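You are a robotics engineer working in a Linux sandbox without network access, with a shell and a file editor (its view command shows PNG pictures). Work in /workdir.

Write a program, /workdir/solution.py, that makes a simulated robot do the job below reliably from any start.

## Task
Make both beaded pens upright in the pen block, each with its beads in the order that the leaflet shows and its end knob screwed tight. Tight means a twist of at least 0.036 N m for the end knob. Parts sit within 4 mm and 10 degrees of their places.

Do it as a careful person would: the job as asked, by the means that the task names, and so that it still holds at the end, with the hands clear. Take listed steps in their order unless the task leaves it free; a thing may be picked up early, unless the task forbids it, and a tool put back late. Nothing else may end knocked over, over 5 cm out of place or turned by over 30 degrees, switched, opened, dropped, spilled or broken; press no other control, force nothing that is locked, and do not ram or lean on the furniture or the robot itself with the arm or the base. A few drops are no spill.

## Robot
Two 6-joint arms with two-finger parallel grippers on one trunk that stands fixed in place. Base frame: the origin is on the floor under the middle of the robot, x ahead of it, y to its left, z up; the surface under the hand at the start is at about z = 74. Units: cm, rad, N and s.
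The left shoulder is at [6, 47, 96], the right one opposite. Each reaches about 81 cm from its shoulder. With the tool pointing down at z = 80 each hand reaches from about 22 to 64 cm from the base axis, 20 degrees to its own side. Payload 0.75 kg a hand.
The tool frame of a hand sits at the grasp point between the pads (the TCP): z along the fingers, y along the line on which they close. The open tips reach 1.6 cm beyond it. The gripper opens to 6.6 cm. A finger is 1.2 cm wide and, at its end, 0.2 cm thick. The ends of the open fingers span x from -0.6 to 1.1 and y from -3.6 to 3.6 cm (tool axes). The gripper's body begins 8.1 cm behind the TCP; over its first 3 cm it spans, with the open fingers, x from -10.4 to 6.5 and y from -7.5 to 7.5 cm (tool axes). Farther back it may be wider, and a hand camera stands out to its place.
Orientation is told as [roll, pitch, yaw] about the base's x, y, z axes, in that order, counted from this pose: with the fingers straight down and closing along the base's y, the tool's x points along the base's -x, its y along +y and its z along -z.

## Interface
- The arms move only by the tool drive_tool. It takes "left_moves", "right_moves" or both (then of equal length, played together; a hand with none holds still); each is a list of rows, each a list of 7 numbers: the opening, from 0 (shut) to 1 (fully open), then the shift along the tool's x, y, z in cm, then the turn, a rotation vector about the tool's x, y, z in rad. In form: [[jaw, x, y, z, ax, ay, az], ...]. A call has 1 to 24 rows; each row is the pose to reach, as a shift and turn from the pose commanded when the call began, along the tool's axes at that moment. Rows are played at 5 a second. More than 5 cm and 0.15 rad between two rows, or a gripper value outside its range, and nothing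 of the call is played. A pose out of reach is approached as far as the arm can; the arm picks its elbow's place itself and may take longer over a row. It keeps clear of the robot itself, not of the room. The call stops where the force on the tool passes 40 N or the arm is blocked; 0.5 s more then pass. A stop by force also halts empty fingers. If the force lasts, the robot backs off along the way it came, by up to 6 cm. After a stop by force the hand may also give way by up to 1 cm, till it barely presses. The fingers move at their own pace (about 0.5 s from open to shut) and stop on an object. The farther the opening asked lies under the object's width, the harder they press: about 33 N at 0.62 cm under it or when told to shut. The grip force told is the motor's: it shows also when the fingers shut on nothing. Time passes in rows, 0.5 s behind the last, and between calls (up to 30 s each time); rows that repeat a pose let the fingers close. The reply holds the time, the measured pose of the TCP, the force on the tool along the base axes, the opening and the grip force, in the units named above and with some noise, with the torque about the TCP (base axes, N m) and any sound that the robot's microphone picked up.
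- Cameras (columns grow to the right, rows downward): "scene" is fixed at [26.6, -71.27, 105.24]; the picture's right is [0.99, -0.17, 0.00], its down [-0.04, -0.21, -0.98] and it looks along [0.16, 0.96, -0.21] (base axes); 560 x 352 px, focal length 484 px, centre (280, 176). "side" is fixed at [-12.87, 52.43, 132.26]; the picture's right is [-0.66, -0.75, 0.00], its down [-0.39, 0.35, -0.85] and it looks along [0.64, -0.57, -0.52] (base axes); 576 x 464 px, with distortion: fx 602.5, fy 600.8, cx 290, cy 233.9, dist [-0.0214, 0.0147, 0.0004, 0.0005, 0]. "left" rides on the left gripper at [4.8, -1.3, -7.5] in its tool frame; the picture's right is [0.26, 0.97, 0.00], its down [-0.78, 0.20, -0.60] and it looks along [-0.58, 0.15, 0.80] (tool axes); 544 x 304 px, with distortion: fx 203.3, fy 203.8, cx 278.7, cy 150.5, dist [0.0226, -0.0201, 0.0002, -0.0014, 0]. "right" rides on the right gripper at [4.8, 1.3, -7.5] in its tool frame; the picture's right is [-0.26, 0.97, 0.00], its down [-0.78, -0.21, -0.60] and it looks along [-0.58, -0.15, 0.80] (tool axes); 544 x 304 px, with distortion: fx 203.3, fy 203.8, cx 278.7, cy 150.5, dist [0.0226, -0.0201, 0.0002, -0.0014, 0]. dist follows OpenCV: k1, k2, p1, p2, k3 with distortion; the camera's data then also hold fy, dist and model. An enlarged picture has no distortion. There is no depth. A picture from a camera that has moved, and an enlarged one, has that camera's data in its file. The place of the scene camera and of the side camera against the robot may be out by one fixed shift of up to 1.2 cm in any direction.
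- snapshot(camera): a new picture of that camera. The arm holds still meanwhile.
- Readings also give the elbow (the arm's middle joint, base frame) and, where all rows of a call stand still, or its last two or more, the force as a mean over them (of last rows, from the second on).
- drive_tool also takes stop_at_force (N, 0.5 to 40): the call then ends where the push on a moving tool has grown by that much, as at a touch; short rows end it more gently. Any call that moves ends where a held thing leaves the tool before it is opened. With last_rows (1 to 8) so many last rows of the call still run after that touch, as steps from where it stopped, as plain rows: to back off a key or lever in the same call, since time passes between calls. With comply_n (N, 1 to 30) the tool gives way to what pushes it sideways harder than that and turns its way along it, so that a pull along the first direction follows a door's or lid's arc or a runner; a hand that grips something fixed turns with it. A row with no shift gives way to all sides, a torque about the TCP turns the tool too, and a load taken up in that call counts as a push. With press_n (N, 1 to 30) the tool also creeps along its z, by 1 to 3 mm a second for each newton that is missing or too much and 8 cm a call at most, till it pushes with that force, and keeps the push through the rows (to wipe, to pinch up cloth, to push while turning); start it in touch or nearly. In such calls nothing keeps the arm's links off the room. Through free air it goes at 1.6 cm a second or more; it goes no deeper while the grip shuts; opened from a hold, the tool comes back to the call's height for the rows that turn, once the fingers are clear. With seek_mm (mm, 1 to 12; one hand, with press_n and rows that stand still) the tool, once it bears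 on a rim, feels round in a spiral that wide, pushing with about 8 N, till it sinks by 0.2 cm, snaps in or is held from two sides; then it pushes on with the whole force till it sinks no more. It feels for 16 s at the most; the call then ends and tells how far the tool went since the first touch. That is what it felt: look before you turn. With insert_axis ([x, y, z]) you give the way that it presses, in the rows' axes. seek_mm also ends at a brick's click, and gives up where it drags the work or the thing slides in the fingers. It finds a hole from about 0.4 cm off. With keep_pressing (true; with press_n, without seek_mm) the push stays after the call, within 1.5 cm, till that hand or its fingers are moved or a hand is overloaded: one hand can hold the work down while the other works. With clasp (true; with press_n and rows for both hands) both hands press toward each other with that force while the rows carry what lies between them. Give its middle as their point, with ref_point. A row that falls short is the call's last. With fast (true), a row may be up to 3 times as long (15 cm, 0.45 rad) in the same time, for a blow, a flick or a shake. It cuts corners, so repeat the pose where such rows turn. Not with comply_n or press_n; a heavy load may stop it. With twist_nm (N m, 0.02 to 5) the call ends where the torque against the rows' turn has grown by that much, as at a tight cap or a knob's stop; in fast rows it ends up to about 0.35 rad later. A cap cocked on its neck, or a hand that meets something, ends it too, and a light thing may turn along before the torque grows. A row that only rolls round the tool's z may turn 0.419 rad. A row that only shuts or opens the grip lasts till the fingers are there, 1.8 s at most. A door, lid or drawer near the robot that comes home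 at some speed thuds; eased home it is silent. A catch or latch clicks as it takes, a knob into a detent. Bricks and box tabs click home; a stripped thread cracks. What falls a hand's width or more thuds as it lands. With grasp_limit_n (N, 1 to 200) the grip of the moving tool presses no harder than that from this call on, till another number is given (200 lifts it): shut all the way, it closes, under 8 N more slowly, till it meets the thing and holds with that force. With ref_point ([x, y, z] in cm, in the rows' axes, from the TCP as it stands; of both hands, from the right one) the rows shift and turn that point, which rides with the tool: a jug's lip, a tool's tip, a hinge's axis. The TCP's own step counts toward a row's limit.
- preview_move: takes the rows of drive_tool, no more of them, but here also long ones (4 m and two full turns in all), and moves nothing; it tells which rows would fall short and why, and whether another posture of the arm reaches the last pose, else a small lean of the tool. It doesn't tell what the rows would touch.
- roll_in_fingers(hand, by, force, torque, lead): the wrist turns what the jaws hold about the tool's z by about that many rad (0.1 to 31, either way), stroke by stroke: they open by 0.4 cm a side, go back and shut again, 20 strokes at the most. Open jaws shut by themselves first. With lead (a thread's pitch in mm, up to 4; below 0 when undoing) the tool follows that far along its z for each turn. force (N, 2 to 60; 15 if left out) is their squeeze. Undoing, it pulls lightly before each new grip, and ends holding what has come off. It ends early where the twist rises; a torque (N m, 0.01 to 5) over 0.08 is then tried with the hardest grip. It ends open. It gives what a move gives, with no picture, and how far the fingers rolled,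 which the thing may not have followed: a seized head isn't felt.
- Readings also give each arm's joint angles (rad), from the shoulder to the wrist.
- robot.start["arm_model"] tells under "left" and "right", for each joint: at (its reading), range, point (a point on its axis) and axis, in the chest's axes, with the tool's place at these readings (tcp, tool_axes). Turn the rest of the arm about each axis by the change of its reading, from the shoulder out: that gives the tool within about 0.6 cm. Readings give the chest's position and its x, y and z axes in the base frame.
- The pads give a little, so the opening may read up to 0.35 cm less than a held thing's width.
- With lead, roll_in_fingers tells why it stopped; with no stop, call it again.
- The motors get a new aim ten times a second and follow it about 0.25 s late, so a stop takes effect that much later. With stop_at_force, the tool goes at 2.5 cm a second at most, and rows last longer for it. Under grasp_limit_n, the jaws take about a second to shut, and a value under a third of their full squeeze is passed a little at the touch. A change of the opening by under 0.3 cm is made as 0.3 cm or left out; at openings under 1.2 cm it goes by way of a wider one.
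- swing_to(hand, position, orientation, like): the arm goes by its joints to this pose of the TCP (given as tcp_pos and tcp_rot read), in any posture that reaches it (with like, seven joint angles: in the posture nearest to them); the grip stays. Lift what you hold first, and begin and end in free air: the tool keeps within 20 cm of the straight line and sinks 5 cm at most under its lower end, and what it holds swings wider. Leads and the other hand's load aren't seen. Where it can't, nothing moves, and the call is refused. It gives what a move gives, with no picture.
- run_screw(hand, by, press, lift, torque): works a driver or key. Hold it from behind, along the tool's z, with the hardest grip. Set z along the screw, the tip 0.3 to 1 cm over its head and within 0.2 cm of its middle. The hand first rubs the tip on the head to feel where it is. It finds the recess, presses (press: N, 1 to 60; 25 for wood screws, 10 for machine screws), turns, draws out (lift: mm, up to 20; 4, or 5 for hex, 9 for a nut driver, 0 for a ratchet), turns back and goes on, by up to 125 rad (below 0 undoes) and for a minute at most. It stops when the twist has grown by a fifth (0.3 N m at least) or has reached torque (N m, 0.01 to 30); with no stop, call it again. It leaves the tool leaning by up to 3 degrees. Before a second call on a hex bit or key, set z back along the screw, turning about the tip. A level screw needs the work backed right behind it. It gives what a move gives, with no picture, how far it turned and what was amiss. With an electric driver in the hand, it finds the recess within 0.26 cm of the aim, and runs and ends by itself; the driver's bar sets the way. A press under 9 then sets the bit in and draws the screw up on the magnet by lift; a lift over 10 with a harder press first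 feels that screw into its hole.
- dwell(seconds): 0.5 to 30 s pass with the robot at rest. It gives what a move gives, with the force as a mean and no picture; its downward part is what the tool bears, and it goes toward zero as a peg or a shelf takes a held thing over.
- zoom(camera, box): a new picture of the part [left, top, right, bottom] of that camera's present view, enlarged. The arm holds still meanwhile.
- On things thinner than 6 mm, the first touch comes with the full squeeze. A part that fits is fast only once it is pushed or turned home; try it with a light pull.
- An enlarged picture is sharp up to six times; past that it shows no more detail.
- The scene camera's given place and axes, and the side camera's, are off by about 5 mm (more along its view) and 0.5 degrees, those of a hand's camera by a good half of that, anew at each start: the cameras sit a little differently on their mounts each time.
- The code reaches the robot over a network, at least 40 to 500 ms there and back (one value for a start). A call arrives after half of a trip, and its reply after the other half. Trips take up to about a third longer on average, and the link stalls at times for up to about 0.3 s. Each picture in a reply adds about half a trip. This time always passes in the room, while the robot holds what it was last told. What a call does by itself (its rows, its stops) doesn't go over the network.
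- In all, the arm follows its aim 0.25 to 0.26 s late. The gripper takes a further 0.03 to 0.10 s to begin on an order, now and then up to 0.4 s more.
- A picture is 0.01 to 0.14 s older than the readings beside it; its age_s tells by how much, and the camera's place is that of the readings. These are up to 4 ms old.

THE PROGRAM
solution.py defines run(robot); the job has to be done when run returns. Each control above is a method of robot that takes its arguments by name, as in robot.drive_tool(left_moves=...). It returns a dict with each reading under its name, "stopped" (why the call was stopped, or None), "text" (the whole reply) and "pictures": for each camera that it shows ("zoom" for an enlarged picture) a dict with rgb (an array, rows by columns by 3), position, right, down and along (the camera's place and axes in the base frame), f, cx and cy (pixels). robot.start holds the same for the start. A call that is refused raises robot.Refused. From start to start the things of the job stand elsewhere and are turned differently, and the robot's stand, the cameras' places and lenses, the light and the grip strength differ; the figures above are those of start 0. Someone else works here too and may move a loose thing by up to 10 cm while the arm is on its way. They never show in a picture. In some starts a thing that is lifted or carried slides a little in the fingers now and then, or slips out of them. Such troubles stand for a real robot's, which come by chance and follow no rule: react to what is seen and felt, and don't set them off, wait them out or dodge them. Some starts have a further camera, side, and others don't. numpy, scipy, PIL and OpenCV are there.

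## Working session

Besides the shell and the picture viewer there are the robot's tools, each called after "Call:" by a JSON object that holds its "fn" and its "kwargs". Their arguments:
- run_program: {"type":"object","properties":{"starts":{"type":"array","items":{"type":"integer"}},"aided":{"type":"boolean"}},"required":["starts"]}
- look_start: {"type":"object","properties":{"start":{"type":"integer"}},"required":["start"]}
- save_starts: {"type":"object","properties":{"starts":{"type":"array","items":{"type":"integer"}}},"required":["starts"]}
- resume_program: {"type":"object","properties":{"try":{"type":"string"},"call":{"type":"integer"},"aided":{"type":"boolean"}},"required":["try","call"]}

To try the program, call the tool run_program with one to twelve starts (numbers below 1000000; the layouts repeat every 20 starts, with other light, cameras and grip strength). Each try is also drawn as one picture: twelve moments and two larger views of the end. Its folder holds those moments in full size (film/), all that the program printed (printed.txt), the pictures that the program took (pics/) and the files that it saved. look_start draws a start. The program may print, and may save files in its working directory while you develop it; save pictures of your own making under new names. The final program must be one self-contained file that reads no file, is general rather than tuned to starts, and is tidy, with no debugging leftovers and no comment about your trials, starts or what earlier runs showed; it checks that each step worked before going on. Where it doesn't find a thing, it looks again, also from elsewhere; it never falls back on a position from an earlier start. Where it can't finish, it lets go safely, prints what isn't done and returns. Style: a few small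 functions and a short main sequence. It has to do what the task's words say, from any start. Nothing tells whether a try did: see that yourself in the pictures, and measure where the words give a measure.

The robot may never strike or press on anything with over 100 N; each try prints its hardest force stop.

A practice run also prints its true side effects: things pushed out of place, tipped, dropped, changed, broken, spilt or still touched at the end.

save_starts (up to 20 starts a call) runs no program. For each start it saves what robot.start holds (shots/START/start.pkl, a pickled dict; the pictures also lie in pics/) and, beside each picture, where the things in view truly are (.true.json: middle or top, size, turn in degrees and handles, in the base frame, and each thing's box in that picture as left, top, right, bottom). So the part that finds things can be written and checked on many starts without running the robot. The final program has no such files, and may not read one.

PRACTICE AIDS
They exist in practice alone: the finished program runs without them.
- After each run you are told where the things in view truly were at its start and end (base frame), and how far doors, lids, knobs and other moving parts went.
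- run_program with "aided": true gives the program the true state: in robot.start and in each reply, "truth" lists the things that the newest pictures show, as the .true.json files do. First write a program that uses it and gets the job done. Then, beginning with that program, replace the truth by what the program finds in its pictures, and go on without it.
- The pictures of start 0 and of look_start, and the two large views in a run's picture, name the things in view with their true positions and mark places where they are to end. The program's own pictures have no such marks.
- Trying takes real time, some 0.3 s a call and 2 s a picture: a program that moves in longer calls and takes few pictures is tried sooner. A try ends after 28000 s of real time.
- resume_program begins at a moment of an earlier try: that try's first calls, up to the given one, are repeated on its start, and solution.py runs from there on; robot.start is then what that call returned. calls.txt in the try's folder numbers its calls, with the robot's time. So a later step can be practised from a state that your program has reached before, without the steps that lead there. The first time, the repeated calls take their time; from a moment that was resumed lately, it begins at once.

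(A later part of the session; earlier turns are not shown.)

```bash
cd /workdir; cat dev/plan.py
```

```text
# ---------------------------------------------------------------- the things of the job

# The beads of each pen from the barrel up, as the leaflet shows them.
LEAFLET = {'pink': ['purple', 'gold', 'white', 'green', 'red'], 'teal': ['yellow', 'blue', 'orange', 'gold', 'pink']}
BLOCK_TOP, PEN_END, COLLAR, SUNK = 77.8, 8.15, .5, 3.2


class Thing:
    """A bead or a knob, with its centre and its axes, z along the bore."""

    def __init__(self, name, centre, axes=np.eye(3)):
        self.name, self.centre, self.axes = name, centre, axes

    def __str__(self):
        return 'knob' if self.name == 'knob' else f'{self.name} bead'

    def shape(self):
        return BEADS[self.name]

    def point(self, z):
        return self.centre + z * self.axes[:, 2]

    def pieces(self):
        """The corners of its convex pieces, in its own frame."""
        return [BEADS[self.name][0][0]]

    def footprint(self, margin=0.0):
        """How high it stands at each place of the table; 0 where it is not."""
        heights = np.zeros(CELLS.shape[:2], np.float32)
        for corners in sorted((self.centre + c @ self.axes.T for c in self.pieces()), key=lambda c: c[:, 2].max()):
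            cv2.fillConvexPoly(heights, cv2.convexHull(np.stack(cell(corners)[::-1], 1).astype(np.int32)), corners[:, 2].max())
        return cv2.dilate(heights, disc(margin))


class Block(Thing):
    def pieces(self):
        return [lattice([-7, 7], [-3.3, 3.3], [-3.8, 0])]

    def hole(self, pen):
        return self.centre + (4 if pen.name == 'pink' else -4) * self.axes[:, 0]

    def stand(self, pen):
        return self.hole(pen) + (PEN_END - SUNK) * UP


class Pen(Thing):
    """A pen, with z toward the end of its rod."""

    def __init__(self, name, centre, axes=np.eye(3), beads=()):
        super().__init__(name, centre, axes)
        self.beads, self.standing, self.closed = list(beads), False, False

    def __str__(self):
        return f'{self.name} pen'

    def shape(self):
        low = SUNK - PEN_END if self.standing else -6.85
        barrel = [(lathe([(.56, a), (.56, b)], 16), self.name, weight, 0) for a, b, weight in ((low, -.1, 1), (low, low + 1, .5), (-1.1, -.1, .5))]
        return barrel + [(lathe([(.15, .6), (.15, 3)], 12), None, .3, 0)] * (not self.beads)

    def seat(self, count):
        """How far along the pen the bead of some number sits."""
        return COLLAR + 2 * sum(HALF[name] for name in LEAFLET[self.name][:count]) + HALF[LEAFLET[self.name][count]]

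    def pieces(self):
        shaft = [lathe([(.6 if z < 0 else .3, z), (.6 if z < 0 else .3, z + 1.63)], 8) for z in np.linspace(-PEN_END, PEN_END, 11)[:-1]]
        beads = [BEADS[name][0][0] + self.seat(k) * UP for k, name in enumerate(self.beads)]
        return shaft + beads + [KNOB[0][0] + 8.3 * UP] * self.closed


# ---------------------------------------------------------------- room to move

def hand_balls(opening):
    """Balls that fill a hand: x, y, z and radius in the tool's frame."""
    depth, across, side = lattice(np.arange(0, 8.6, .6), np.linspace(0, 1, 5), [-1, 1]).T
    flare = np.minimum(depth, 7.2)
    radius = .125 + .16 * flare
    low, high = -.2 - .4 * flare + radius, .85 + .36 * flare - radius
    fingers = np.stack([low + across * (high - low), side * (opening / 2 + radius), 1.58 - depth, radius - .1 * (depth < 2)], 1)
    return np.vstack([fingers, lattice([-1.5, 1.5], np.linspace(-6, 6, 7), [-9.6], [2]), lattice([4.8], [-1.3, 1.3], [-8.5], [2]),
                      lattice([-5, -8.4], [-.8, .8], [-10], [2.7]), lattice([0], [0], [-13, -16, -19, -22], [4.2])])


def arm_balls(arm, q, opening, loaded):
    """The centres of balls that fill a hand, its load and its forearm in many postures, and their radii."""
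    balls = hand_balls(opening)
    if loaded and arm.held:
        balls = np.vstack([balls, [(*arm.hold[0] + arm.hold[1] @ c.mean(0), .85 * norm(c - c.mean(0), axis=1).max()) for c in arm.held.pieces()]])
    place, axes = arm.pose(q)
    wrist = place - arm.links[2] * axes[..., 2]
    forearm = wrist[:, None] + np.linspace(.2, 1, 5)[:, None] * (arm.elbow(q) - wrist)[:, None]
    return np.hstack([place[:, None] + balls[:, :3] @ axes.transpose(0, 2, 1), forearm]), np.append(balls[:, 3], [4.5] * 5)


class Room:
    """The free space above a map of heights."""
    RINGS = np.array([0, .2, .4, .8, 1.4, 2.2, 3.2, 4.4, 6, 8])

    def __init__(self, heights):
        layers = [heights - np.float32(.2)]
        for step in np.diff(self.RINGS):
            layers.append(cv2.dilate(layers[-1], disc(step)))
        self.layers = np.dstack(layers)
        self.reaches = np.r_[0, (self.RINGS[1:] + self.RINGS[:-1]) / 2].astype(np.float32)

    def distance(self, points):
        above = points[..., 2:].astype(np.float32) - self.layers[cell(points)]
        return np.where(above[..., 0] < 0, above[..., 0], np.hypot(self.reaches, np.maximum(above, 0)).min(-1))

    def tightness(self, arm, q, opening, margin=.35, loaded=False):
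        """For many postures: 0 where the arm has room to spare, 1 where it touches something."""
        points, radii = arm_balls(arm, q, opening, loaded)
        wanted = margin + np.clip(.15 * (norm(points[0] - arm.pose(q[0])[0], axis=1) - 1.5), 0, 1.6)
        return (1 - (self.distance(points) - radii) / wanted).max(1).clip(0)

    def cost(self, arm, places, axes, opening, **options):
        """How awkward or tight it is to put the tool at many poses; endless where it cannot be done."""
        q = arm.joints_for(places, axes)
        cost, good = np.full(len(q), np.inf), np.isfinite(q[:, 0])
        if good.any():
            tight = self.tightness(arm, q[good], opening, **options)
            cost[good] = np.where(tight < 1, arm.strain(q[good]) + 5 * tight ** 2, np.inf)
        return cost


def travel(room, arm, goal, rest=1):
    """Moves an arm to some joint readings, by way of raised poses where the direct way is not clear."""
    def ways_out(q):
        place, axes = arm.pose(q)
        inward = unit((arm.shoulder - place) * [1, 1, 0])
        vias = arm.joints_for(place + lattice([0, 5, 11, 18], [0, 8]) @ [UP, inward], axes)
        return np.vstack([q, vias[1:][np.isfinite(vias[1:, 0])]])

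    def legs(starts, ends):
        path = starts[:, None, None] + np.linspace(0, 1, 17)[:, None] * (ends[None] - starts[:, None])[:, :, None]
        tight = room.tightness(arm, path.reshape(-1, 6), max(arm.opening, arm.width), 2.5, True).reshape(path.shape[:3])
        length = norm(np.diff(arm.pose(path)[0], axis=2), axis=3).sum(2) + 5 * np.abs(path[:, :, -1] - path[:, :, 0]).max(2)
        return length * (1 + 15 * (tight ** 2).mean(2)) + 1000 * (tight.max(2) - limit).clip(0) + 1e4 * (tight.max(2) > max(limit, 1))

    limit = max(.6, room.tightness(arm, np.array([arm.q, goal]), max(arm.opening, arm.width), 2.5, True).max() + .03)
    outs, ins = ways_out(arm.q), ways_out(goal)
    total = legs(outs[:1], outs).T + legs(outs, ins) + legs(ins, ins[:1]).T
    i, j = np.unravel_index(total.argmin(), total.shape)
    if not total[i, j] < 1e4:
        raise Trouble(f'the {arm.name} arm has no clear way')
    arm.follow([outs[i]] * 2 * int(i > 0) + [ins[j]] * 2 * int(j > 0) + [goal], rest=rest)


HEADINGS = np.arange(36) * np.pi / 18


def attitudes(headings, leans):
    heading, lean = lattice(headings, leans).T
    return attitude(heading, lean), lean


def peek(room, arm, point, radius, others=(), slope=.5):
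    """An enlarged picture of a point from a clear place, some way off the vertical and apart from other cameras' places."""
    axes = np.tile(attitudes(HEADINGS, np.arange(-.3, 1.3, .15))[0], (2, 1, 1))
    back = np.repeat([0, 6], len(axes) // 2) + 4.5 + 1.5 * radius
    places = point - np.einsum('nij,nj->ni', axes, np.stack([3.7 - .25 * back, np.full(len(back), -3 * arm.side), back], 1))
    rays = unit(places + axes @ arm.mount[0] - point)
    sight = room.distance(point + np.arange(2.5, 12)[:, None] * rays[:, None]).min(1)
    cost = (room.cost(arm, places, axes, max(arm.opening, arm.width), margin=2, loaded=True) + .15 * back + 4 * (np.arccos(rays[:, 2]) - slope) ** 2
            + 15 * (1.1 - sight).clip(0) + .3 * np.nan_to_num(np.abs(arm.joints_for(places, axes) - arm.q).max(1)))
    alike = lambda a, b: 12 * (.75 - np.arccos((a @ b.T).clip(-1, 1))).clip(0) ** 2
    if len(others):
        cost += alike(rays, unit(np.array(others) - point)).sum(1)
    elif np.isfinite(cost).any():
        cost += .9 * (alike(rays, rays) + cost).min(1)
    if not np.isfinite(cost.min()):
        raise Trouble(f'the {arm.name} arm cannot look at {point.round(1)}')
    travel(room, arm, arm.joints_for(places[cost.argmin()], axes[cost.argmin()]), rest=3)
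    return arm.look(point, radius)


# ---------------------------------------------------------------- the bench

# x, y (toward the arm's own side), z, heading (toward the other side), lean
LOOKOUTS = [(30, 16, 104, .0, .0), (30, 22, 98, -.7, .1), (40, 22, 104, -.3, -.15), (45, 20, 93, .3, .55), (42, 14, 104, 1.3, .0),
            (42, 6, 92, .9, .5), (36, 2, 100, .1, .25), (34, -4, 94, .7, .6), (28, 0, 104, .9, .1), (27, 6, 92, -.2, .3),
            (27, 14, 90, .8, .75), (24, 14, 102, .4, -.1)]
PARK = (24, 36, 104, .3, 0)


class Bench:
    """The two arms and what stands on the table."""

    def __init__(self, robot):
        self.arms = [Arm(robot, 'left'), Arm(robot, 'right')]
        self.fixed = np.full(CELLS.shape[:2], TABLE, np.float32)
        self.things, self.pens, self.loose, self.block, self.mat = [], [], [], None, None
        self.holder = None      # the arm that holds a pen still for the other

    def room(self, without=(), more=()):
        absent = [*without, *(arm.held for arm in self.arms)]
        maps = [self.fixed] + [thing.footprint() for thing in [*self.things, *more] if thing not in absent]
        if self.holder:
            maps.append(np.zeros_like(self.fixed))
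            points, radii = arm_balls(self.holder, self.holder.q[None], self.holder.width, True)
            for point, radius in sorted(zip(points[0], radii), key=lambda b: b[0][2] + b[1]):
                cv2.circle(maps[-1], [int(i) for i in cell(point)[::-1]], int(radius / CELL), point[2] + radius, -1)
        return Room(np.maximum.reduce(maps))

    def next_part(self, pen):
        name = (LEAFLET[pen.name] + ['knob'])[len(pen.beads)]
        return next(part for part in self.loose if part.name == name)

    def used_up(self, part):
        self.things.remove(part)
        self.loose.remove(part)

    def finished_pens(self):
        return [Pen(pen.name, self.block.stand(pen), beads=LEAFLET[pen.name]) for pen in self.pens]

    def move_block(self, centre, axes):
        self.block.centre, self.block.axes = centre, axes @ about(2, np.pi * (axes[:, 0] @ self.block.axes[:, 0] < 0))
        for pen in self.pens:
            if pen.standing:
                pen.centre, pen.axes = self.block.stand(pen), np.eye(3)

    def lookout(self, arm, x, y, z, heading, lean):
        return arm.joints_for(np.array([x, arm.side * y, z], float), attitude(-arm.side * heading, lean))

    def park(self, *arms):
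        for arm in arms:
            if np.abs(arm.q - self.lookout(arm, *PARK)).max() > .1:
                travel(self.room(), arm, self.lookout(arm, *PARK))

    def use(self, arm):
        """Gets the other arm out of the way, unless it holds a pen for this one."""
        self.park(*(other for other in self.arms if other not in (arm, self.holder)))
        return arm

    def survey(self):
        """Pictures of the table from all the lookouts that are clear."""
        views, room = [], self.room()
        for arm in self.arms:
            for x, y, z, heading, lean in LOOKOUTS:
                for q in (self.lookout(arm, x, y, z + lift, heading, lean) for lift in (0, 8)):
                    if np.isfinite(q[0]) and room.tightness(arm, q[None], arm.opening, 2.5)[0] < .3:
                        travel(room, self.use(arm), q, rest=3)
                        views.append(arm.look())
                        break
        return views

    def find_block(self, views):
        score, centre, axes = find_oblong(coloured(views, 'white', BLOCK_TOP - .1), 14, 6.6, (-4, 4))
        if score < .3:
            raise Trouble('the pen block is not to be seen')
        return np.append(centre, BLOCK_TOP), axes @ about(2, np.pi * (axes[1, 0] < 0))

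    def find_pen(self, views, name):
        """A pen that lies on its rest or on the table, taken to point away from the robot."""
        score, barrel, axes, z = max(((*find_oblong(coloured(views, name, z), 6.7, 1.0), z) for z in (TABLE + 2.2, TABLE + .6)), key=lambda f: f[0])
        if score < .4:
            raise Trouble(f'the {name} pen is not to be seen')
        axes = axes @ about(2, np.pi * (axes[0, 0] < 0)) @ about(1, -np.pi / 2)
        return np.append(barrel, z) + 3.5 * axes[:, 2], axes

    def find_loose(self, views, name, apart_from):
        taken = np.maximum.reduce([thing.footprint(.3 if thing is self.block else .7) for thing in apart_from])
        return find_spots(views, name, (taken == 0) & (XS[:, None] > self.front) & (self.fixed < TABLE + 3), self.mat)

    def take_stock(self, views, points):
        """Finds the things of the job, and maps all else."""
        ground = mosaic(views, TABLE)
        tint = np.log(ground[..., ::2] + 10) - np.log(ground[..., 1:2] + 10)
        middle = (slice(*np.searchsorted(XS, [32, 60])), slice(*np.searchsorted(YS, [-10, 20])))
        self.mat = (np.abs(tint - np.median(tint[middle], (0, 1))).max(2) < .06).astype(np.float32)
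        self.front = XS[np.argmax(self.mat[:, middle[1]].mean(1) > .6)]
        self.block = Block('block', *self.find_block(views))
        self.pens = [Pen(name, *self.find_pen(views, name)) for name in LEAFLET]
        self.things = [self.block, *self.pens]
        self.fixed = slopes(points[points[:, 2] > TABLE + 4.5])
        for name in 'purple green red blue pink orange yellow gold gold white knob knob'.split():
            spots = self.find_loose(views, name, self.things)
            self.loose.append(Thing(name, spots[0] if spots else np.array([XS[0], 0, TABLE])))
            self.things.append(self.loose[-1])
        self.map_rest(views, ground)

    def map_rest(self, views, ground):
        """Adds to the fixed heights the bead board with its pegs, and whatever else stands up from the table."""
        wood = coloured(views, 'wood', BOARD)
        _, centre, axes = find_oblong(wood, 25, 10.4)
        local = np.abs((CELLS - centre) @ axes[:2, :2])
        pegs = np.min([norm(local - (along, 2.6), axis=2) for along in (0, 5, 10)], 0) < .25
        near = np.maximum.reduce([thing.footprint(4 if thing in self.pens else 2) for thing in self.things]) > 0
        hull = np.where(near | (local < (14, 6.7)).all(2) | (XS[:, None] < self.front + 1.5), TABLE, carve(views, ground))
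        low = np.where((local < (12.5, 5.2)).all(2) | (cv2.erode(wood, disc(.4)) > .6) & (XS[:, None] > self.front), BOARD + .9 * pegs, TABLE)
        self.fixed = np.maximum.reduce([self.fixed, hull, low]).astype(np.float32)
```

```bash
cd /workdir; cat dev/act.py
```

```text
# ---------------------------------------------------------------- choosing grasps

LEANS = np.arange(-4, 7) * .15
GRASPS = attitudes(HEADINGS, LEANS)[0]
FINGERTIPS = np.array([[-.2, 0, 1.7], [.85, 0, 1.7]])
STROKE = 2.7        # the last joint rolls between plus and minus this to turn a knob
PEN_LEANS = np.arange(-.55, -.1, .07)
PEN_PAD, PEN_GRIP = np.array([.3, 0, .9]), -1.8      # where a pen lies in the tool's frame; where on the pen


def pad(part):
    """Where a part is to lie in the tool's frame; a knob, on the axis about which the hand rolls."""
    return np.array([.05, 0, 1.35] if part.name == 'knob' else [.35, 0, 1.25])


def gape(part):
    return 2 * RADIUS[part.name] + .9


def above_floor(places, axes, floor):
    """Raises poses of the tool till the fingertips are off the surface below."""
    lowest = (places[:, None] + FINGERTIPS @ axes.transpose(0, 2, 1))[..., 2].min(1)
    return places + (floor + .15 - lowest).clip(0)[:, None] * UP


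def grasps(room, arm, part):
    """The tool's place for each of the GRASPS on a loose part, and its cost."""
    floor = part.centre[2] - (HALF if part.axes[2, 2] > .97 else RADIUS)[part.name]
    places = above_floor(part.centre - GRASPS @ pad(part), GRASPS, min(floor, BOARD + .1))
    closing = GRASPS[:, :, 1] @ part.axes
    cost = room.cost(arm, places, GRASPS, gape(part)) + .3 * room.cost(arm, places + 3.5 * UP, GRASPS, gape(part))
    if part.name in ('green', 'yellow'):
        cost += 1.5 * np.cos(3 * bearing(closing)) ** 2
    return places, cost + 3 * closing[:, 2] ** 2


def by_lean(cost):
    return cost.reshape(len(HEADINGS), -1).min(0)


def tilts(part, axes, bores):
    """How far from upright a part is in each of some attitudes, for each way its bore may lie in the hand."""
    rise = axes[:, 2] @ bores.T
    return np.arccos((rise if part.name == 'knob' else np.abs(rise)).clip(-1, 1))


def free_spots(bench, room):
    """Some places on the mat with nothing near, from the middle outward."""
    clear = (room.layers[..., 6] < TABLE + .1) & (cv2.erode(cv2.dilate(bench.mat, disc(.3)), disc(2)) > 0) & (XS[:, None] > bench.front + 3)
    spots = CELLS[::12, ::12][clear[::12, ::12]]
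    return spots[np.argsort(norm(spots - [37, 0], axis=1))[:40:3]]


def choose(bench, part, onward, aside):
    """The best arm, place and axes to grasp a part with, and a spot to take it to first, if it needs one.

    onward tells for each arm what each of the LEANS costs in the work that the part is fetched for.
    """
    room, room_later = bench.room([part]), bench.room([part], bench.finished_pens())
    picks = {arm: grasps(room, arm, part) for arm in bench.arms}
    options = [(1e9, None, 0, None)]
    for arm, work in onward.items() if part.axes[2, 2] > .97 and not aside else ():
        total = picks[arm][1] + np.tile(work, len(HEADINGS))
        options.append((total.min(), arm, total.argmin(), None))
    askew = tilts(part, GRASPS[:len(LEANS)], part.axes[:, 2] @ GRASPS)
    for spot in free_spots(bench, room_later) if min(o[0] for o in options) > 3.5 else ():
        there = Thing(part.name, np.append(spot, TABLE + HALF[part.name]))
        puts = {arm: by_lean(grasps(room_later, arm, there)[1]) for arm in bench.arms}
        later = 2.5 + min((puts[arm] + work).min() for arm, work in onward.items())
        for arm in bench.arms:
            total = picks[arm][1] + (puts[arm][:, None] + 5 * askew ** 2).min(0) + later
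            options.append((total.min(), arm, total.argmin(), spot))
    _, arm, best, spot = min(options, key=lambda o: o[0])
    return (arm, picks[arm][0][best], GRASPS[best], spot) if arm else (None,) * 4


def upright_poses(arm, centre):
    """The tool's places and axes, all round, that hold its thing upright at a point."""
    axes = about(2, HEADINGS) @ righting(arm.hold[1][:, 2])
    return centre - axes @ arm.hold[0], axes


def best_upright(room, arm, centres, opening):
    """The best axes in which to hold a thing upright on its way through some points."""
    cost = sum(room.cost(arm, *upright_poses(arm, centre), opening) for centre in centres)
    if not np.isfinite(cost.min()):
        raise Trouble(f'the {arm.name} arm cannot hold the {arm.held} upright at {centres[0].round(1)}')
    return upright_poses(arm, centres[0])[1][cost.argmin()]


# ---------------------------------------------------------------- looking closely

def examine(bench, arm, part):
    """Looks at a loose part from several sides till its place and its bore are clear; tells whether it is there."""
    room, views, shape = bench.room(), [], BEADS[part.name]
    while len(views) < 4:
        views.append(peek(room, bench.use(arm), part.centre, 2.2, [v.place for v in views], .5 if len(views) < 2 else .8))
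        if len(views) > 1:
            centre, axes = fit_loose(views, part.name, part.centre)
            outline, ends = scores(views, shape[:1], centre, axes), scores(views, shape[1:], centre, axes)
            if outline.max() < (.12 if part.name == 'knob' else .27) or not .3 < centre[2] - TABLE < 3:
                return False
            part.centre, part.axes = centre, axes
            if outline.min() > .55 * outline.max() and ends.max() > .25:
                return True
    return part.name != 'knob' or np.median(ends) > .2


def locate(bench, part, plan):
    """Finds a loose part, searching the table anew if it is not where it was; gives the arm that saw it."""
    for count in (0, 3, 8):
        others = [thing for thing in bench.things if thing is not part and all(thing is not arm.held for arm in bench.arms)]
        spots = bench.find_loose(bench.survey(), part.name, others)[:count] if count else [part.centre]
        for spot in spots:
            part.centre, part.axes = spot, np.eye(3) if count else part.axes
            arm = plan()[0] or bench.arms[int(spot[1] < 0)]
            if norm(spot - arm.shoulder) < 80 and examine(bench, arm, part):
                return arm
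    raise Trouble(f'the {part} is not to be found')


def check_hold(arm):
    """Sees how the thing in a hand lies between the fingers."""
    thing, shape = arm.held, arm.held.shape()
    view = arm.look(arm.carried()[0] - 3.5 * arm.carried()[1][:, 2], 5) if isinstance(thing, Pen) else arm.look(arm.carried()[0], 1.4)
    centre, axes, score = max((fit([view], shape, *arm.carried(view.q), shift, [swing, swing, .25])
                               for shift, swing in ((.1, .03), (.25, .15))), key=lambda f: f[2])
    if score < .2:
        raise Trouble(f'the {thing} is not as it should be in the hand')
    place, tool = arm.pose(view.q)
    arm.hold = tool.T @ (centre - place), tool.T @ axes


# ---------------------------------------------------------------- taking and putting down

def descend(arm, place, axes, heights):
    """Comes down on a place in ever shorter steps, each of which makes up for the last one's miss."""
    for height in heights:
        arm.follow([arm.reach(place + height * UP, axes)], pace=1)


def pick(bench, arm, thing, place, axes, opening, force):
    arm.opening = opening
    travel(bench.room(), bench.use(arm), arm.reach(place + 3.5 * UP, axes))
    descend(arm, place, axes, (1.6, .7, .25, 0))
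    arm.grip(0, force)
    if not .6 < arm.width < opening - .3:
        raise Trouble(f'the fingers did not close on the {thing}')
    arm.take(thing)
    arm.hold[0][1] = 0
    arm.glide(arm.pose()[0] + 3.2 * UP, axes)


def put_down(bench, arm, spot):
    """Sets the bead or knob in a hand on the mat, as nearly upright as the hand can."""
    part, room = arm.held, bench.room()
    bore = arm.hold[1][:, 2]
    axes = np.vstack([GRASPS, *(about(2, HEADINGS) @ righting(sign * bore) for sign in (1, -1))])
    askew = tilts(part, axes, bore)
    height = TABLE + .08 + np.where(askew < .15, HALF[part.name], RADIUS[part.name])
    places = np.c_[np.tile(spot, (len(axes), 1)), height] - axes @ arm.hold[0]
    places = above_floor(places, axes, TABLE + np.abs(axes[:, 2, 1]) * gape(part) / 2)
    cost = room.cost(arm, places, axes, gape(part)) + 10 * askew ** 2
    place, axes = places[cost.argmin()], axes[cost.argmin()]
    travel(room, arm, arm.reach(place + 3.5 * UP, axes))
    descend(arm, place, axes, (1.6, .7, .25, 0))
    arm.release(gape(part) + .4)
    arm.glide(place + 4 * UP, axes)
    part.axes = np.eye(3)


def fetch(bench, part, onward, aside=False):
    """Takes a part up for some work, by way of a free spot if it lies askew or out of the way; gives the arm.

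    With aside, it is only taken to such a spot.
    """
    plan = lambda: choose(bench, part, onward, aside)
    for _ in range(6):
        looked = locate(bench, part, plan)
        arm, place, axes, spot = plan()
        if arm is None:
            break
        if arm is looked:
            pick(bench, arm, part, place, axes, gape(part), 15)
            if spot is not None:
                put_down(bench, arm, spot)
            if spot is None or aside:
                return arm
    raise Trouble(f'there is no way to take the {part} upright')


def bring_forward(bench, part):
    """Moves a part that the standing pens would hide to a free spot."""
    now, later = (min(grasps(room, arm, part)[1].min() for arm in bench.arms)
                  for room in (bench.room([part]), bench.room([part], bench.finished_pens())))
    if later > now + 1.5:
        fetch(bench, part, {arm: 4 * (LEANS - .3) ** 2 for arm in bench.arms}, aside=True)


# ---------------------------------------------------------------- standing the pens in the block

def examine_pen(bench, arm, pen):
    """Looks at a pen that is not in the block; tells whether it is there."""
    views = []
    for _ in range(2):
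        views.append(peek(bench.room(), bench.use(arm), pen.point(-2.5), 5.5, [v.place for v in views], .35))
    ways = [(pen.centre, pen.axes), (pen.point(-7), pen.axes @ about(0, np.pi))]
    centre, axes, score = max((fit(views, pen.shape(), *way, .45, [.05, .05, 0]) for way in ways), key=lambda f: f[2])
    if score > .5:
        pen.centre, pen.axes = centre, axes
    return score > .5


def pen_grasps(room, arm, centre, heading):
    """The tool's places and axes on a lying pen for each of the PEN_LEANS, and their costs."""
    axes = attitude(heading, PEN_LEANS)
    places = above_floor(centre + PEN_GRIP * about(2, heading)[:, 0] - axes @ PEN_PAD, axes, centre[2] - .56 - .8 * (centre[2] > TABLE + 1.5))
    return places, axes, room.cost(arm, places, axes, 2.4) + room.cost(arm, places + 3.5 * UP, axes, 2.4)


def choose_for_pen(bench, pen):
    """The best arm, place and axes to take a lying pen with, and where and how to lay it for the other arm, if need be."""
    room, upright = bench.room([pen]), attitudes(HEADINGS, np.pi / 2 + PEN_LEANS)[0]
    picks = {arm: pen_grasps(room, arm, pen.centre, bearing(pen.axes[:, 2])) for arm in bench.arms}
    inserts = {arm: by_lean(sum(room.cost(arm, bench.block.stand(pen) + (PEN_GRIP + lift) * UP - upright @ PEN_PAD, upright, 2.4)
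                                for lift in (0, 5))) for arm in bench.arms}
    options = [(picks[arm][2] + inserts[arm], arm, None) for arm in bench.arms]
    for *spot, heading in lattice(np.arange(30, 52, 3), np.arange(-12, 20, 3), HEADINGS[::2]) if min(o[0].min() for o in options) > 12 else ():
        centre = np.append(spot, TABLE + .56)
        shaft = centre + 2.5 * UP + np.outer(np.linspace(-9, 9, 13), about(2, heading)[:, 0])
        if room.distance(shaft).min() > 2.9 and shaft[:, 0].min() > bench.front + 1:
            there = {arm: pen_grasps(room, arm, centre, heading)[2] for arm in bench.arms}
            later = 5 + min((there[arm] + inserts[arm]).min() for arm in bench.arms)
            options += [(picks[arm][2] + there[arm] + later, arm, (centre, heading)) for arm in bench.arms]
    total, arm, relay = min(options, key=lambda o: o[0].min())
    if not np.isfinite(total.min()):
        raise Trouble(f'no arm can take the {pen} to its hole')
    return arm, picks[arm][0][total.argmin()], picks[arm][1][total.argmin()], relay


def lay_down(bench, arm, centre, heading):
    """Lays the pen in a hand on the table."""
    check_hold(arm)
    lying = about(2, heading) @ about(1, np.pi / 2)
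    axes = attitude(heading, -np.arcsin(abs(arm.hold[1][2, 2])))
    place = above_floor((centre + .1 * UP - axes @ arm.hold[0])[None], axes[None], TABLE)[0]
    travel(bench.room(), arm, arm.reach(place + 4 * UP, axes))
    descend(arm, place, axes, (1.6, .7, .25, 0))
    pen = arm.held
    arm.release(2.4)
    arm.glide(place + 4 * UP, axes)
    pen.centre, pen.axes = centre, lying


def find_hole(bench, arm, pen):
    """Measures a pen's hole, and finds the block anew if it has been moved."""
    for searched in range(3):
        if searched:
            bench.move_block(*bench.find_block(bench.survey()))
        hole, views = bench.block.hole(pen), []
        for _ in range(2):
            views.append(peek(bench.room(), bench.use(arm), hole, 2.2, [v.place for v in views], .45))
        centre, axes, _ = fit(views, HOLE, hole, np.eye(3), [.6, .6, .3], 0)
        if scores(views, HOLE, centre, axes).min() > .4:
            bench.block.centre = bench.block.centre + centre - hole
            return centre
    raise Trouble(f'the hole for the {pen} is not to be found')


def insert(bench, arm, pen):
    """Stands the pen in a hand in its hole."""
    hole = find_hole(bench, arm, pen)
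    check_hold(arm)
    stand = hole + (PEN_END - SUNK) * UP
    axes = best_upright(bench.room(), arm, [stand, stand + 5 * UP], 2.4)
    travel(bench.room(), arm, arm.reach(stand + 6 * UP - axes @ arm.hold[0], axes), rest=2)
    check_hold(arm)
    axes = righting(axes @ arm.hold[1][:, 2]) @ axes
    place = stand - axes @ arm.hold[0]
    descend(arm, place, axes, (4.6, 3.8, 3.2, 2.7, 2.2))
    arm.glide(place - .15 * UP, axes, pace=.4, touching=True, rest=2)
    if arm.carried()[0][2] > stand[2] + .6:
        raise Trouble(f'the {pen} does not go into its hole')
    arm.release(3)
    pen.standing = True
    bench.move_block(bench.block.centre + (pen.point(SUNK - PEN_END) - hole) * [.5, .5, 0], bench.block.axes)
    arm.glide(arm.pose()[0] - 5 * axes[:, 2] + UP, axes, rest=2)
    check_standing(arm, pen)


def check_standing(arm, pen):
    view = arm.look(pen.point(-2.5), 3.5)
    centre, axes, score = fit([view], pen.shape(), pen.centre, pen.axes, [.2, .2, .3], [.04, .04, 0])
    if score < .3:
        pen.standing = False
        raise Trouble(f'the {pen} does not stand in its hole')


def stand_pen(bench, pen):
    for _ in range(5):
        looked = choose_for_pen(bench, pen)[0]
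        if not examine_pen(bench, looked, pen):
            pen.centre, pen.axes = bench.find_pen(bench.survey(), pen.name)
            continue
        arm, place, axes, relay = choose_for_pen(bench, pen)
        pick(bench, arm, pen, place, axes, 2.6, 24)
        if not relay:
            return insert(bench, arm, pen)
        lay_down(bench, arm, *relay)
    raise Trouble(f'the {pen} is not to be found')


def level_with_block(bench):
    """Takes the height of the block's top as the measure for both arms' heights."""
    pen = bench.pens[0]
    rise = BLOCK_TOP - find_hole(bench, bench.arms[int(bench.block.hole(pen)[1] < 0)], pen)[2]
    bench.block.centre[2] = BLOCK_TOP
    for arm in bench.arms:
        arm.errors[10] += rise


# ---------------------------------------------------------------- threading

def threading_way(pen, part):
    """Where a bead hovers over the rod, and how far down it is taken."""
    half, seat = HALF[part.name], pen.seat(len(pen.beads))
    return PEN_END + half + 2, max(seat + .15, min(seat + .8, PEN_END - half - .7))


def threading_costs(bench, room, pen, part):
    """For each arm, what it costs to thread a bead that is held at each of the LEANS."""
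    places = [bench.block.stand(pen) + z * UP - GRASPS @ pad(part) for z in threading_way(pen, part)]
    return {arm: by_lean(sum(room.cost(arm, p, GRASPS, 3) for p in places)) + 4 * (LEANS - .45) ** 2 + np.where(LEANS < .1, np.inf, 0)
            for arm in bench.arms}


def hover_over_rod(room, arm, tip, axes):
    """Brings the part in a hand over the end of a rod, looking at that from two sides; gives where it is."""
    over = tip + (HALF[arm.held.name] + 2) * UP - axes @ (arm.hold[0] + [max(1 - 3 * np.arccos(-axes[2, 2] * .9999), 0), 0, 0])
    views = [peek(room, arm, tip, 1.8, [over + axes @ arm.mount[0]], .8)]
    travel(room, arm, arm.reach(over, axes), rest=3)
    views.append(arm.look(tip - .4 * UP, 1.6))
    check_hold(arm)
    found = max((fit(views, ROD, tip + shift, np.eye(3), [.35, .35, .15], [.02, .02, 0]) for shift in .45 * lattice([-1, 1], [-1, 1], [0])), key=lambda f: f[2])
    if scores(views, ROD, *found[:2]).min() < .35:
        raise Trouble('the end of the rod is not to be seen')
    return found[0]


def lower_onto(arm, tip, axes):
    """Lowers the part in a hand till its bore is just over a rod's end; gives the tool's place where they meet."""
    place = tip + HALF[arm.held.name] * UP - axes @ arm.hold[0]
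    descend(arm, place, axes, (1.4, .9))
    for _ in range(4):
        descend(arm, place, axes, (.55, .3))
        if norm((arm.carried()[0] - tip)[:2]) < (.05 if arm.held.name == 'knob' else .09):
            break
        descend(arm, place, axes, (1.1,))
    return place


def thread(bench, pen):
    bead = bench.next_part(pen)
    arm = fetch(bench, bead, threading_costs(bench, bench.room([pen]), pen, bead))
    half, stand = HALF[bead.name], bench.block.stand(pen)
    high, low = threading_way(pen, bead)
    axes = best_upright(bench.room([pen]), arm, [stand + high * UP, stand + low * UP], 3)
    tip = hover_over_rod(bench.room(), arm, stand + PEN_END * UP, axes)
    axes = righting(axes @ arm.hold[1][:, 2]) @ axes
    place = lower_onto(arm, tip, axes)
    depth = min(2 * half + .6, PEN_END + half - low)
    arm.glide(place - .4 * UP, axes, pace=.2, touching=True)
    arm.glide(place - depth * UP, axes, pace=.3, touching=True, rest=2)
    check_through(arm, depth - 2 * half)
    place = np.append(stand[:2] + (tip - stand)[:2] * (low / PEN_END) ** 2, tip[2] - PEN_END + low) - axes @ arm.hold[0]
    arm.glide(place, axes, pace=.6, touching=True)
    arm.release(3.4)
    arm.play([arm.aim] * 2)
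    seat = np.append(bead.centre[:2], tip[2] - PEN_END + pen.seat(len(pen.beads)))
    view = arm.look(seat, 2)
    centre, _, score = fit([view], bead.shape(), seat, bead.axes, [.25, .25, .15], [.03, .03, .5])
    arm.glide(np.append(arm.pose()[0][:2], tip[2] + 3.5), axes, pace=1.5)
    if score < .3:
        raise Trouble(f'the {bead} is not on its pen')
    pen.beads.append(bead.name)
    bench.used_up(bead)


def check_through(arm, length):
    """Sees that the rod has come out of the top of the bead in a hand."""
    centre, axes = arm.carried()
    tip = centre + (HALF[arm.held.name] + length) * axes[:, 2]
    view = arm.look(centre + .6 * axes[:, 2], 1.8)
    found = fit([view], ROD[1:], tip, axes, [.04, .04, .15], 0)


# ---------------------------------------------------------------- the knobs

def choose_for_closing(bench, pen):
    """The arm that holds a pen, its axes for that, the arm that turns the knob, and where the pen is held meanwhile.

    The turning hand must point straight down; a pen that it cannot reach so is lifted nearer.
    """
    room, stand = bench.room([pen]), bench.block.stand(pen)
    axes, down = attitudes(HEADINGS, [1.15, 1.25, 1.35])[0], attitude(HEADINGS[::3], 0)
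    options = []
    for holder, turner in itertools.permutations(bench.arms):
        def holding(centre):
            aside = wrap(bearing(axes[:, :, 2]) - bearing(centre - holder.shoulder))
            return room.cost(holder, centre + PEN_GRIP * UP - axes @ PEN_PAD, axes, 3) + .3 * aside ** 2

        def turning(centre):
            return sum(np.sort(room.cost(turner, np.tile(centre + z * UP, (len(down), 1)), down, 2.4))[-3] for z in (9.6, 13))

        options.append((holding(stand) + turning(stand), holder, turner, None))
        lifting = holding(stand) + holding(stand + 5 * UP) + 6
        for work in lattice(np.arange(32, 50, 4), np.arange(-12, 13, 4), [stand[2] + 1.5, stand[2] + 5.5]):
            if room.distance(work + np.outer([-6, -3, 0], UP)).min() > 3.4:
                there = holding(work).reshape(len(HEADINGS), -1).min(0)
                options.append((lifting + np.tile(there, len(HEADINGS)) + turning(work) + .03 * norm(work - stand), holder, turner, work))
    total, holder, turner, work = min(options, key=lambda o: o[0].min())
    if not np.isfinite(total.min()):
        raise Trouble(f'no arm can hold the {pen}')
    return holder, axes[total.argmin()], turner, work


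def hold_pen(bench, arm, pen, axes, work):
    """Grips a standing pen by its barrel, and carries it upright to where it is to be closed."""
    views, room = [], bench.room([pen])
    for _ in range(2):
        views.append(peek(bench.room(), bench.use(arm), pen.point(-2.5), 3.5, [v.place for v in views], 1.15))
    pen.centre, pen.axes, score = fit(views, pen.shape(), pen.centre, np.eye(3), [.4, .4, .1], [.04, .04, 0])
    if score < .4:
        bench.move_block(*bench.find_block(bench.survey()))
        raise Trouble(f'the {pen} is not where it was')
    place = pen.point(PEN_GRIP) - axes @ PEN_PAD
    arm.opening = 3.2
    travel(bench.room(), arm, arm.reach(place - 4.5 * axes[:, 2] + UP, axes))
    for back in (2, .8, .3, 0):
        arm.glide(place - back * axes[:, 2] + back / 4.5 * UP, axes)
    arm.grip(0, 28)
    if not .7 < arm.width < 1.4:
        raise Trouble(f'the fingers did not close on the {pen}')
    arm.take(pen)
    arm.hold[0][1] = 0
    if work is not None:
        arm.glide(place + 5 * UP, axes, pace=.5, touching=True)
        pen.standing = False
        check_hold(arm)
        radial = attitude(bearing(work - arm.shoulder), 1.25)[:, 2]
        places, axes = upright_poses(arm, work)
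        best = (room.cost(arm, places, axes, 1.2) + .6 * norm(axes[:, :, 2] - radial, axis=1) ** 2).argmin()
        travel(room, arm, arm.reach(places[best], axes[best]), rest=3)
    check_hold(arm)
    bench.holder = arm


def screw(turner, holder, axes):
    """Turns the knob in a hand down its thread, stroke by stroke, till the twist rises twice in a row."""
    turned = seated = 0
    while turned < 60:
        before = turner.q[5]
        seated = seated + 1 if turner.roll(STROKE, .12 if seated else .4, twist_nm=.05) else 0
        turned += turner.q[5] - before
        if seated == 2:
            turner.grip(0, 22)
            turner.roll(turner.aim[5] + .2, .05)
            return turned
        turner.opening = 2.3
        turner.play([turner.aim] * 2)
        turner.roll(0 if seated else -STROKE)
        centre, rod = holder.carried()
        place = centre + (8.6 - min(turned / 100, .3) + 1.4) * rod[:, 2]
        for _ in range(3):
            if norm(turner.pose()[0] - place) > .12:
                turner.follow([turner.reach(place, axes @ about(2, turner.q[5] - turner.reach(place, axes)[5]))], pace=1)
        turner.grip(0, 14)
        if not .9 < turner.width < 1.4:
            raise Trouble('the knob is no longer on the rod')
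    raise Trouble('the knob does not get tight')


def close(bench, pen):
    knob = bench.next_part(pen)
    holder, axes, turner, work = choose_for_closing(bench, pen)
    fetch(bench, knob, {turner: np.where(LEANS == 0, 0, np.inf)})
    hold_pen(bench, holder, pen, axes, work)
    centre, rod = holder.carried()
    q = turner.reach(centre + 12 * UP, attitude(bearing(centre - turner.shoulder), 0))
    axes = turner.pose(np.append(q[:5], .2 - STROKE))[1]
    tip = hover_over_rod(bench.room(), turner, centre + PEN_END * rod[:, 2], axes)
    along = unit(tip - centre - PEN_GRIP * rod[:, 2])
    place, tool = holder.pose()
    holder.hold = tool.T @ (tip - PEN_END * along - place), tool.T @ righting(along).T
    axes = righting(along).T @ axes
    turner.glide(lower_onto(turner, tip, axes) - .4 * UP, axes, pace=.15, touching=True)
    screw(turner, holder, axes)
    turner.release(3)
    turner.glide(turner.pose()[0] + 4 * UP, axes=turner.pose()[1])
    pen.closed = True
    bench.used_up(knob)
    bench.park(turner)
    let_go(bench, holder)


def let_go(bench, arm):
    """Leaves the pen in a hand standing in its hole."""
    pen, bench.holder = arm.held, None
    if not pen.standing:
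        return insert(bench, arm, pen)
    arm.release(3.2)
    place, axes = arm.pose()
    arm.glide(place - 5 * axes[:, 2] + UP, axes, rest=2)
    check_standing(arm, pen)


# ---------------------------------------------------------------- the job

def recover(bench):
    """After trouble: gets the hands clear, and puts down what they still hold."""
    for arm in sorted(bench.arms, key=lambda a: a is bench.holder):
        if arm.held and (arm.width < .6 or arm.opening > 0):
            arm.held = None
        if isinstance(arm.held, Pen):
            let_go(bench, arm)
            continue
        if not arm.held:
            arm.grip(3.4)
        place, axes = arm.pose()
        on_rod = any(pen.standing and norm((place - pen.centre)[:2]) < 4 for pen in bench.pens)
        if place[2] < 95 or bench.holder:
            arm.glide(place + (max(95 - place[2], 3) if on_rod else 3) * UP, axes, touching=True)
        if arm.held:
            put_down(bench, arm, free_spots(bench, bench.room())[0])
        bench.park(arm)


def attempt(step, bench, *things):
    for tries_left in (3, 2, 1, 0):
        try:
            return step(bench, *things)
        except Trouble as trouble:
            print(trouble)
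            recover(bench)
            if not tries_left:
                raise


def build(bench):
    views = bench.survey()
    bench.take_stock(views, calibrate(bench.arms, views))
    attempt(level_with_block, bench)
    for part in bench.loose:
        attempt(bring_forward, bench, part)
    for pen in sorted(bench.pens, key=lambda p: -norm(bench.block.hole(p) - bench.arms[int(p.centre[1] < 0)].shoulder)):
        attempt(stand_pen, bench, pen)
    for pen in bench.pens * 5:
        attempt(thread, bench, pen)
    for pen in bench.pens:
        attempt(close, bench, pen)
    bench.park(*bench.arms)


def run(robot):
    bench = Bench(robot)
    try:
        build(bench)
    except (Trouble, robot.Refused) as trouble:
        print('Not done:', trouble)
```

```bash
cd /workdir; cat dev/log.py; cat dev/off.py; cat dev/dry.py; cat dev/b.py
```

```text
# ======== development harness (not part of the final program)
import pickle, time, traceback
np.set_printoptions(precision=2,suppress=True,linewidth=200)
class Rec:
    def __init__(s,r,n=0): s.r,s.n,s.start,s.Refused,s.t=r,n,r.start,r.Refused,0
    def __getattr__(s,k):
        f=getattr(s.r,k)
        def g(**kw):
            s.n+=1;r=f(**kw);s.t=r.get('time',s.t)
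            for key in r:
                if ('sound' in key or 'heard' in key) and r[key]: P('SOUND',r[key])
            if r.get('stopped'): P('STOP',r['stopped'])
            if 'truth' in r and 'pictures' in r and r['pictures']: TRUTH[:]=r['truth']
            return r
        return g
TRUTH=[];ROBOT=[None];OUT=open('log.txt','w');SHOWN=[];KEEP=[]
def P(*a): print(f'{ROBOT[0].n:4d}',*a,file=OUT,flush=True)
class Pk(pickle.Pickler):
    def persistent_id(s,o):
        if isinstance(o,Rec): return 'robot'
        if isinstance(o,type) and globals().get(o.__name__) is o and o.__module__==__name__: return 'class '+o.__name__
def save(name,state):
    with open(f'ck_{name}.pkl','wb') as f: Pk(f,2).dump((ROBOT[0].n,state))
def load(robot,path):
    class U(pickle.Unpickler):
        def persistent_load(s,k): return robot if k=='robot' else globals()[k[6:]]
    robot.n,state=U(open(path,'rb')).load();return state
def dump(v): return dict(arm=v.arm.name,q=v.q,jpg=cv2.imencode('.jpg',v.rgb,[1,97])[1],matrix=v.matrix,dist=v.dist,place=v.place,axes=v.axes,f=v.f,width=v.width)
def draw(v,part,c,R):
    im=v.rgb.copy()
    for corners,colour,w,face in part:
        if face and face*R[:,2]@unit(v.place-c)<.15: continue
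        for x in outlines(v.project(c+corners@R.T).astype(np.float32)[None])[0][0]: cv2.circle(im,tuple(np.clip(x*16,-1e6,1e6).astype(int).tolist()),20,(0,0,255),-1,cv2.LINE_AA,4)
    return im
LAST=[];RECENT=[]
def hook(name,after=None,before=None):
    owner=Arm if hasattr(Arm,name) else Bench if hasattr(Bench,name) else None
    f=getattr(owner,name) if owner else globals()[name]
    def g(*a,**k):
        if before: before(*a,**k)
        r=None
        try:
            r=f(*a,**k);return r
        finally:
            if after: after(r,*a,**k)
    setattr(owner,name,g) if owner else globals().__setitem__(name,g)
def note_fit(r,views,part,c,R,*a):
    if r: LAST.append((views,part,r,c,R))
def shown(label,pose=None,part=None):
    if not LAST: return ''
    views=LAST[-1][0];views,p,(c,R,s),c0,R0=max([l for l in LAST if l[0] is views or l[0][0] is views[0] and len(l[0])==len(views)],key=lambda l:l[2][2]);LAST.clear()
    if pose is not None: c,R=pose[:2]
    p=part or p;S=scores(views,p,c,R);k=len(SHOWN);KEEP.append((k,label,[dump(v) for v in views],c0,R0,c,R))
    for v,x in zip(views,S):
        im=cv2.resize(draw(v,p,c,R),(326,182),interpolation=cv2.INTER_AREA);cv2.putText(im,f'{len(SHOWN)} {label} {x:.2f}',(3,14),0,.45,(255,0,0),1,cv2.LINE_AA);SHOWN.append(im)
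    return f'#{k} {label} {c} moved {c-c0} tilt {np.degrees(np.arccos(np.clip(R[2,2],-1,1))):.0f} sc {S}'
def flush():
    pickle.dump(KEEP,open('keep.pkl','wb'))
    for k in range(0,len(SHOWN),30):
        T=SHOWN[k:k+30]
        while len(T)%5: T.append(T[0]*0)
        cv2.imwrite(f'sheet{k//30}.jpg',np.vstack([np.hstack(T[i:i+5]) for i in range(0,len(T),5)])[...,::-1])
def info(a):
    r=a.reply;n=a.name;p,R=a.pose();return f"{n[0]} {p} lean {np.arccos(np.clip(-R[2,2],-1,1)):.2f} w {a.width} F {np.array(r[n+'_ft_force'])}"
def loose(r,views,name,c):
    s=shown(name,r,BEADS[name]);P(' ',s,'body',scores(views,BEADS[name][:1],*r))
HOLD=[None]
def held(r,arm):
    P(' ',shown('held').split(' [')[0],'hold',arm.hold[0],'was',HOLD[0][0],'turned %.1f'%np.degrees(np.arccos(min(1,arm.hold[1][:,2]@HOLD[0][1][:,2]))),'sc',SHOWNSC(),'w',arm.width)
def SHOWNSC():
    k,l,V,c0,R0,c,R=KEEP[-1];return LASTSC[0]
LASTSC=[0]
hook('fit',lambda r,*a:(note_fit(r,*a),r and LASTSC.__setitem__(0,round(max(l[2][2] for l in LAST[-2:]),2))))
hook('fit_loose',loose);hook('check_hold',held,lambda arm:(HOLD.__setitem__(0,arm.hold),LAST and P(' ',shown('fit'))))
for _n in ('examine_pen','find_hole','check_standing','hover_over_rod','check_through'): hook(_n,lambda r,*a,_n=_n:P(' ',shown(_n)))
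hook('grip',lambda r,a,o,*f:o==0 and P('  grip',info(a)))
hook('release',None,lambda a,o:P('  release',a.held,a.carried()[0],info(a)))
hook('lower_onto',lambda r,a,tip,axes:P('  lowered',(a.carried()[0]-tip)*10,'mm'))
hook('pick',lambda r,b,a,t,place,*x:P('  picked',t,a.hold and a.hold[0]))
hook('roll',lambda r,a,*x,**k:'twist_nm' in k and P('  roll',r,'q5 %.2f'%a.q[5],a.pose()[0],BENCH[0].holder and BENCH[0].holder.carried()[0],'w',a.width))
hook('choose_for_closing',lambda r,*a:r and P('  holder',r[0].name,r[3]))
hook('survey',lambda r,*a:P('survey',r and len(r)))
hook('recover',None,lambda *a:P('RECOVER',traceback.format_exc().strip().split('\n')[-1]))
BENCH=[None];STEP=[0];SKIP=[0];UNTIL=[999]
_attempt=attempt
def attempt(step,bench,*things):
    STEP[0]+=1
    if STEP[0]>UNTIL[0]: raise Trouble('until')
    if STEP[0]<SKIP[0]: return
    if step is not bring_forward:
        P(f'== {STEP[0]} t={ROBOT[0].t:.0f}',step.__name__,*things);save(str(STEP[0]),bench)
    try: return _attempt(step,bench,*things)
    finally:
        if LAST: P(' ',shown('end'))
_run=run;_Bench=Bench;RESUME=None
def run(robot):
    robot=ROBOT[0]=Rec(robot)
    global Bench,calibrate
    def make(r):
        BENCH[0]=_Bench(r) if not RESUME else bench
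        return BENCH[0]
    if RESUME:
        bench=load(robot,RESUME);SKIP[0]=int(RESUME.split('_')[-1][:-4]);STEP[0]=12-len(bench.loose)
        first=[1];sv=bench.survey;bench.survey=lambda:(bench.__dict__.pop('survey'),[])[1];bench.take_stock=lambda *a:bench.__dict__.pop('take_stock');calibrate=lambda *a:0
        for a in bench.arms: a.robot=robot
        _Bench.__name__='Bench'
    try:
        _init=_Bench.__init__
        def init(self,r):
            if RESUME:
                self.__dict__=bench.__dict__
            else: _init(self,r)
            BENCH[0]=self
        _Bench.__init__=init
        _run(robot)
    except Exception:
        P(traceback.format_exc());print(traceback.format_exc()[-600:])
    finally:
        P('END t=%.0f'%robot.t);flush()
import sys,pickle,glob,time,os
for _f in os.environ.get('PARTS','core vis').split():
    if os.path.exists(f'/workdir/dev/{_f}.py'): exec(compile(open(f'/workdir/dev/{_f}.py').read(),_f,'exec'))
from sheet import *
np.set_printoptions(precision=2,suppress=True,linewidth=200)
class Fake: pass
def undump(d):
    v=View.__new__(View);v.__dict__.update(d);v.cache={};return v
def draw(v,part,c,R,im=None,col=(255,0,255)):
    im=v.rgb.copy() if im is None else im
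    for corners,colour,w,face in part:
        if face and face*R[:,2]@unit(v.place-c)<.15: continue
        p=v.project(c+corners@R.T).astype(np.float32)
        pts,_=outlines(p[None]);
        for x in pts[0]: cv2.circle(im,tuple(np.clip(x*16,-1e6,1e6).astype(int).tolist()),16,col,-1,cv2.LINE_AA,4)
    return im
def groups(f):
    L=pickle.load(open(f,'rb'));G={}
    for t,d in L['close']: G.setdefault(tuple(t['centre']),(t,[]))[1].append(undump(d))
    return list(G.values())
import json,warnings;warnings.simplefilter('ignore')
def logfile(s): return [f for f in sorted(glob.glob(f'/workdir/runs/*_start{s}/log.pkl')) if f.split('/')[3][:3] in('008','009','027','028')][-1]
def layout(s):
    L=pickle.load(open(logfile(s),'rb'));T={}
    for f in glob.glob(f'/workdir/shots/{s}/pics/*.true.json'):
        for t in json.load(open(f))['things']: T[tuple(t['centre'])]=t
    return [undump(d) for d in L['views']],list(T.values()),L
# kinematic dry run with stubbed vision: checks the planner's logic
import os;os.environ['PARTS']='core vis map plan act'
exec(open('/workdir/dev/off.py').read())
import traceback
class V0: pass
def play(self,aims,**o):
    aims=list(aims);N[0]+=1+len(aims)//25;N[2]+=len(aims);self.aim=aims[-1].copy();self.q=self.aim.copy()
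    if 'twist_nm' in o:
        TW[0]+=1
        if TW[0]%9 in(8,0): self.reply=dict(self.reply,stopped='twist');raise Stopped('twist')
    self.reply={self.name+'_width':self.opening or 1.1,'stopped':None}
def look(self,point=None,radius=None):
    N[0]+=1;N[1]+=1;v=V0();v.q=self.q;v.place=self.camera_pose(self.q)[0];return v
Arm.play,Arm.look,Arm.PLAY=play,look,np.zeros(6)
fit=lambda views,part,c,R,*a:(c,R,1.)
def fit_loose(views,name,c):
    p=min(B.loose,key=lambda p:norm(p.centre-c));return c,TRUE.pop(id(p),np.eye(3))
scores=lambda views,*a:np.ones(len(views))
def wrapf(n,f):
    g=globals()[n]
    def h(*a,**k):
        r=g(*a,**k);row.append(f(a,r));return r
    globals()[n]=h
wrapf('put_down',lambda a,r:f'put({a[1].name[0]})');wrapf('lay_down',lambda a,r:f'LAY');wrapf('pick',lambda a,r:a[1].name[0]+':'+a[2].name[:3])
wrapf('choose_for_closing',lambda a,r:f'[hold {r[0].name[0]} {"" if r[3] is None else r[3].round()}]')
for s in map(int,sys.argv[1:]):
    B=pickle.load(open(f'/tmp/bench{s}.pkl','rb'));B.holder=None;V,T,L=layout(s);t0=time.time();row=[];N=[0,0,0];TW=[0];TRUE={}
    off=(B.block.centre-[t for t in T if t['name']=='pen block'][0]['centre'])*[1,1,0]
    for p in B.loose:
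        t=min(T,key=lambda t:norm((p.centre-off-t['centre'])[:2]));p.centre=np.append(p.centre[:2],t['centre'][2]);TRUE[id(p)]=about(2,np.radians(t['yaw']+90))@about(1,np.radians(min(t['tilt'],180-t['tilt'])))
    for a in B.arms: a.q=B.lookout(a,*PARK);a.aim=a.q.copy()
    B.survey=lambda:[];B.take_stock=lambda *a:0;calibrate=lambda *a:0
    def attempt(step,*a): step(*a)
    try: build(B)
    except Exception as e: row.append('FAIL '+str(e)+' @'+' '.join(f.name for f in traceback.extract_tb(e.__traceback__)[2:]))
    print(s,' '.join(row),N,round(time.time()-t0),flush=True)
import os;os.environ['PARTS']='core vis map plan'
exec(open('/workdir/dev/off.py').read())
for s in map(int,sys.argv[1:]):
    V,T,L=layout(s);t0=time.time()
    r=Fake();r.start=pickle.load(open(f'shots/{s}/start.pkl','rb'));B=Bench(r)
    for a,e in zip(B.arms,L['errors']): a.errors=e
    B.take_stock(V,pickle.load(open(f'/tmp/terr{s}.pkl','rb'))[0])
    off=B.block.centre-[t for t in T if t['name']=='pen block'][0]['centre']
    bad=[p.name for p in B.loose if min(norm((p.centre-off-t['centre'])[:2]) for t in T if 'bead' in t['name'] or 'knob' in t['name'])>1.1]
    for a in B.arms: a.robot=None
    pickle.dump(B,open(f'/tmp/bench{s}.pkl','wb'));print(s,round(B.front,1),bad,round(time.time()-t0),flush=True)
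```

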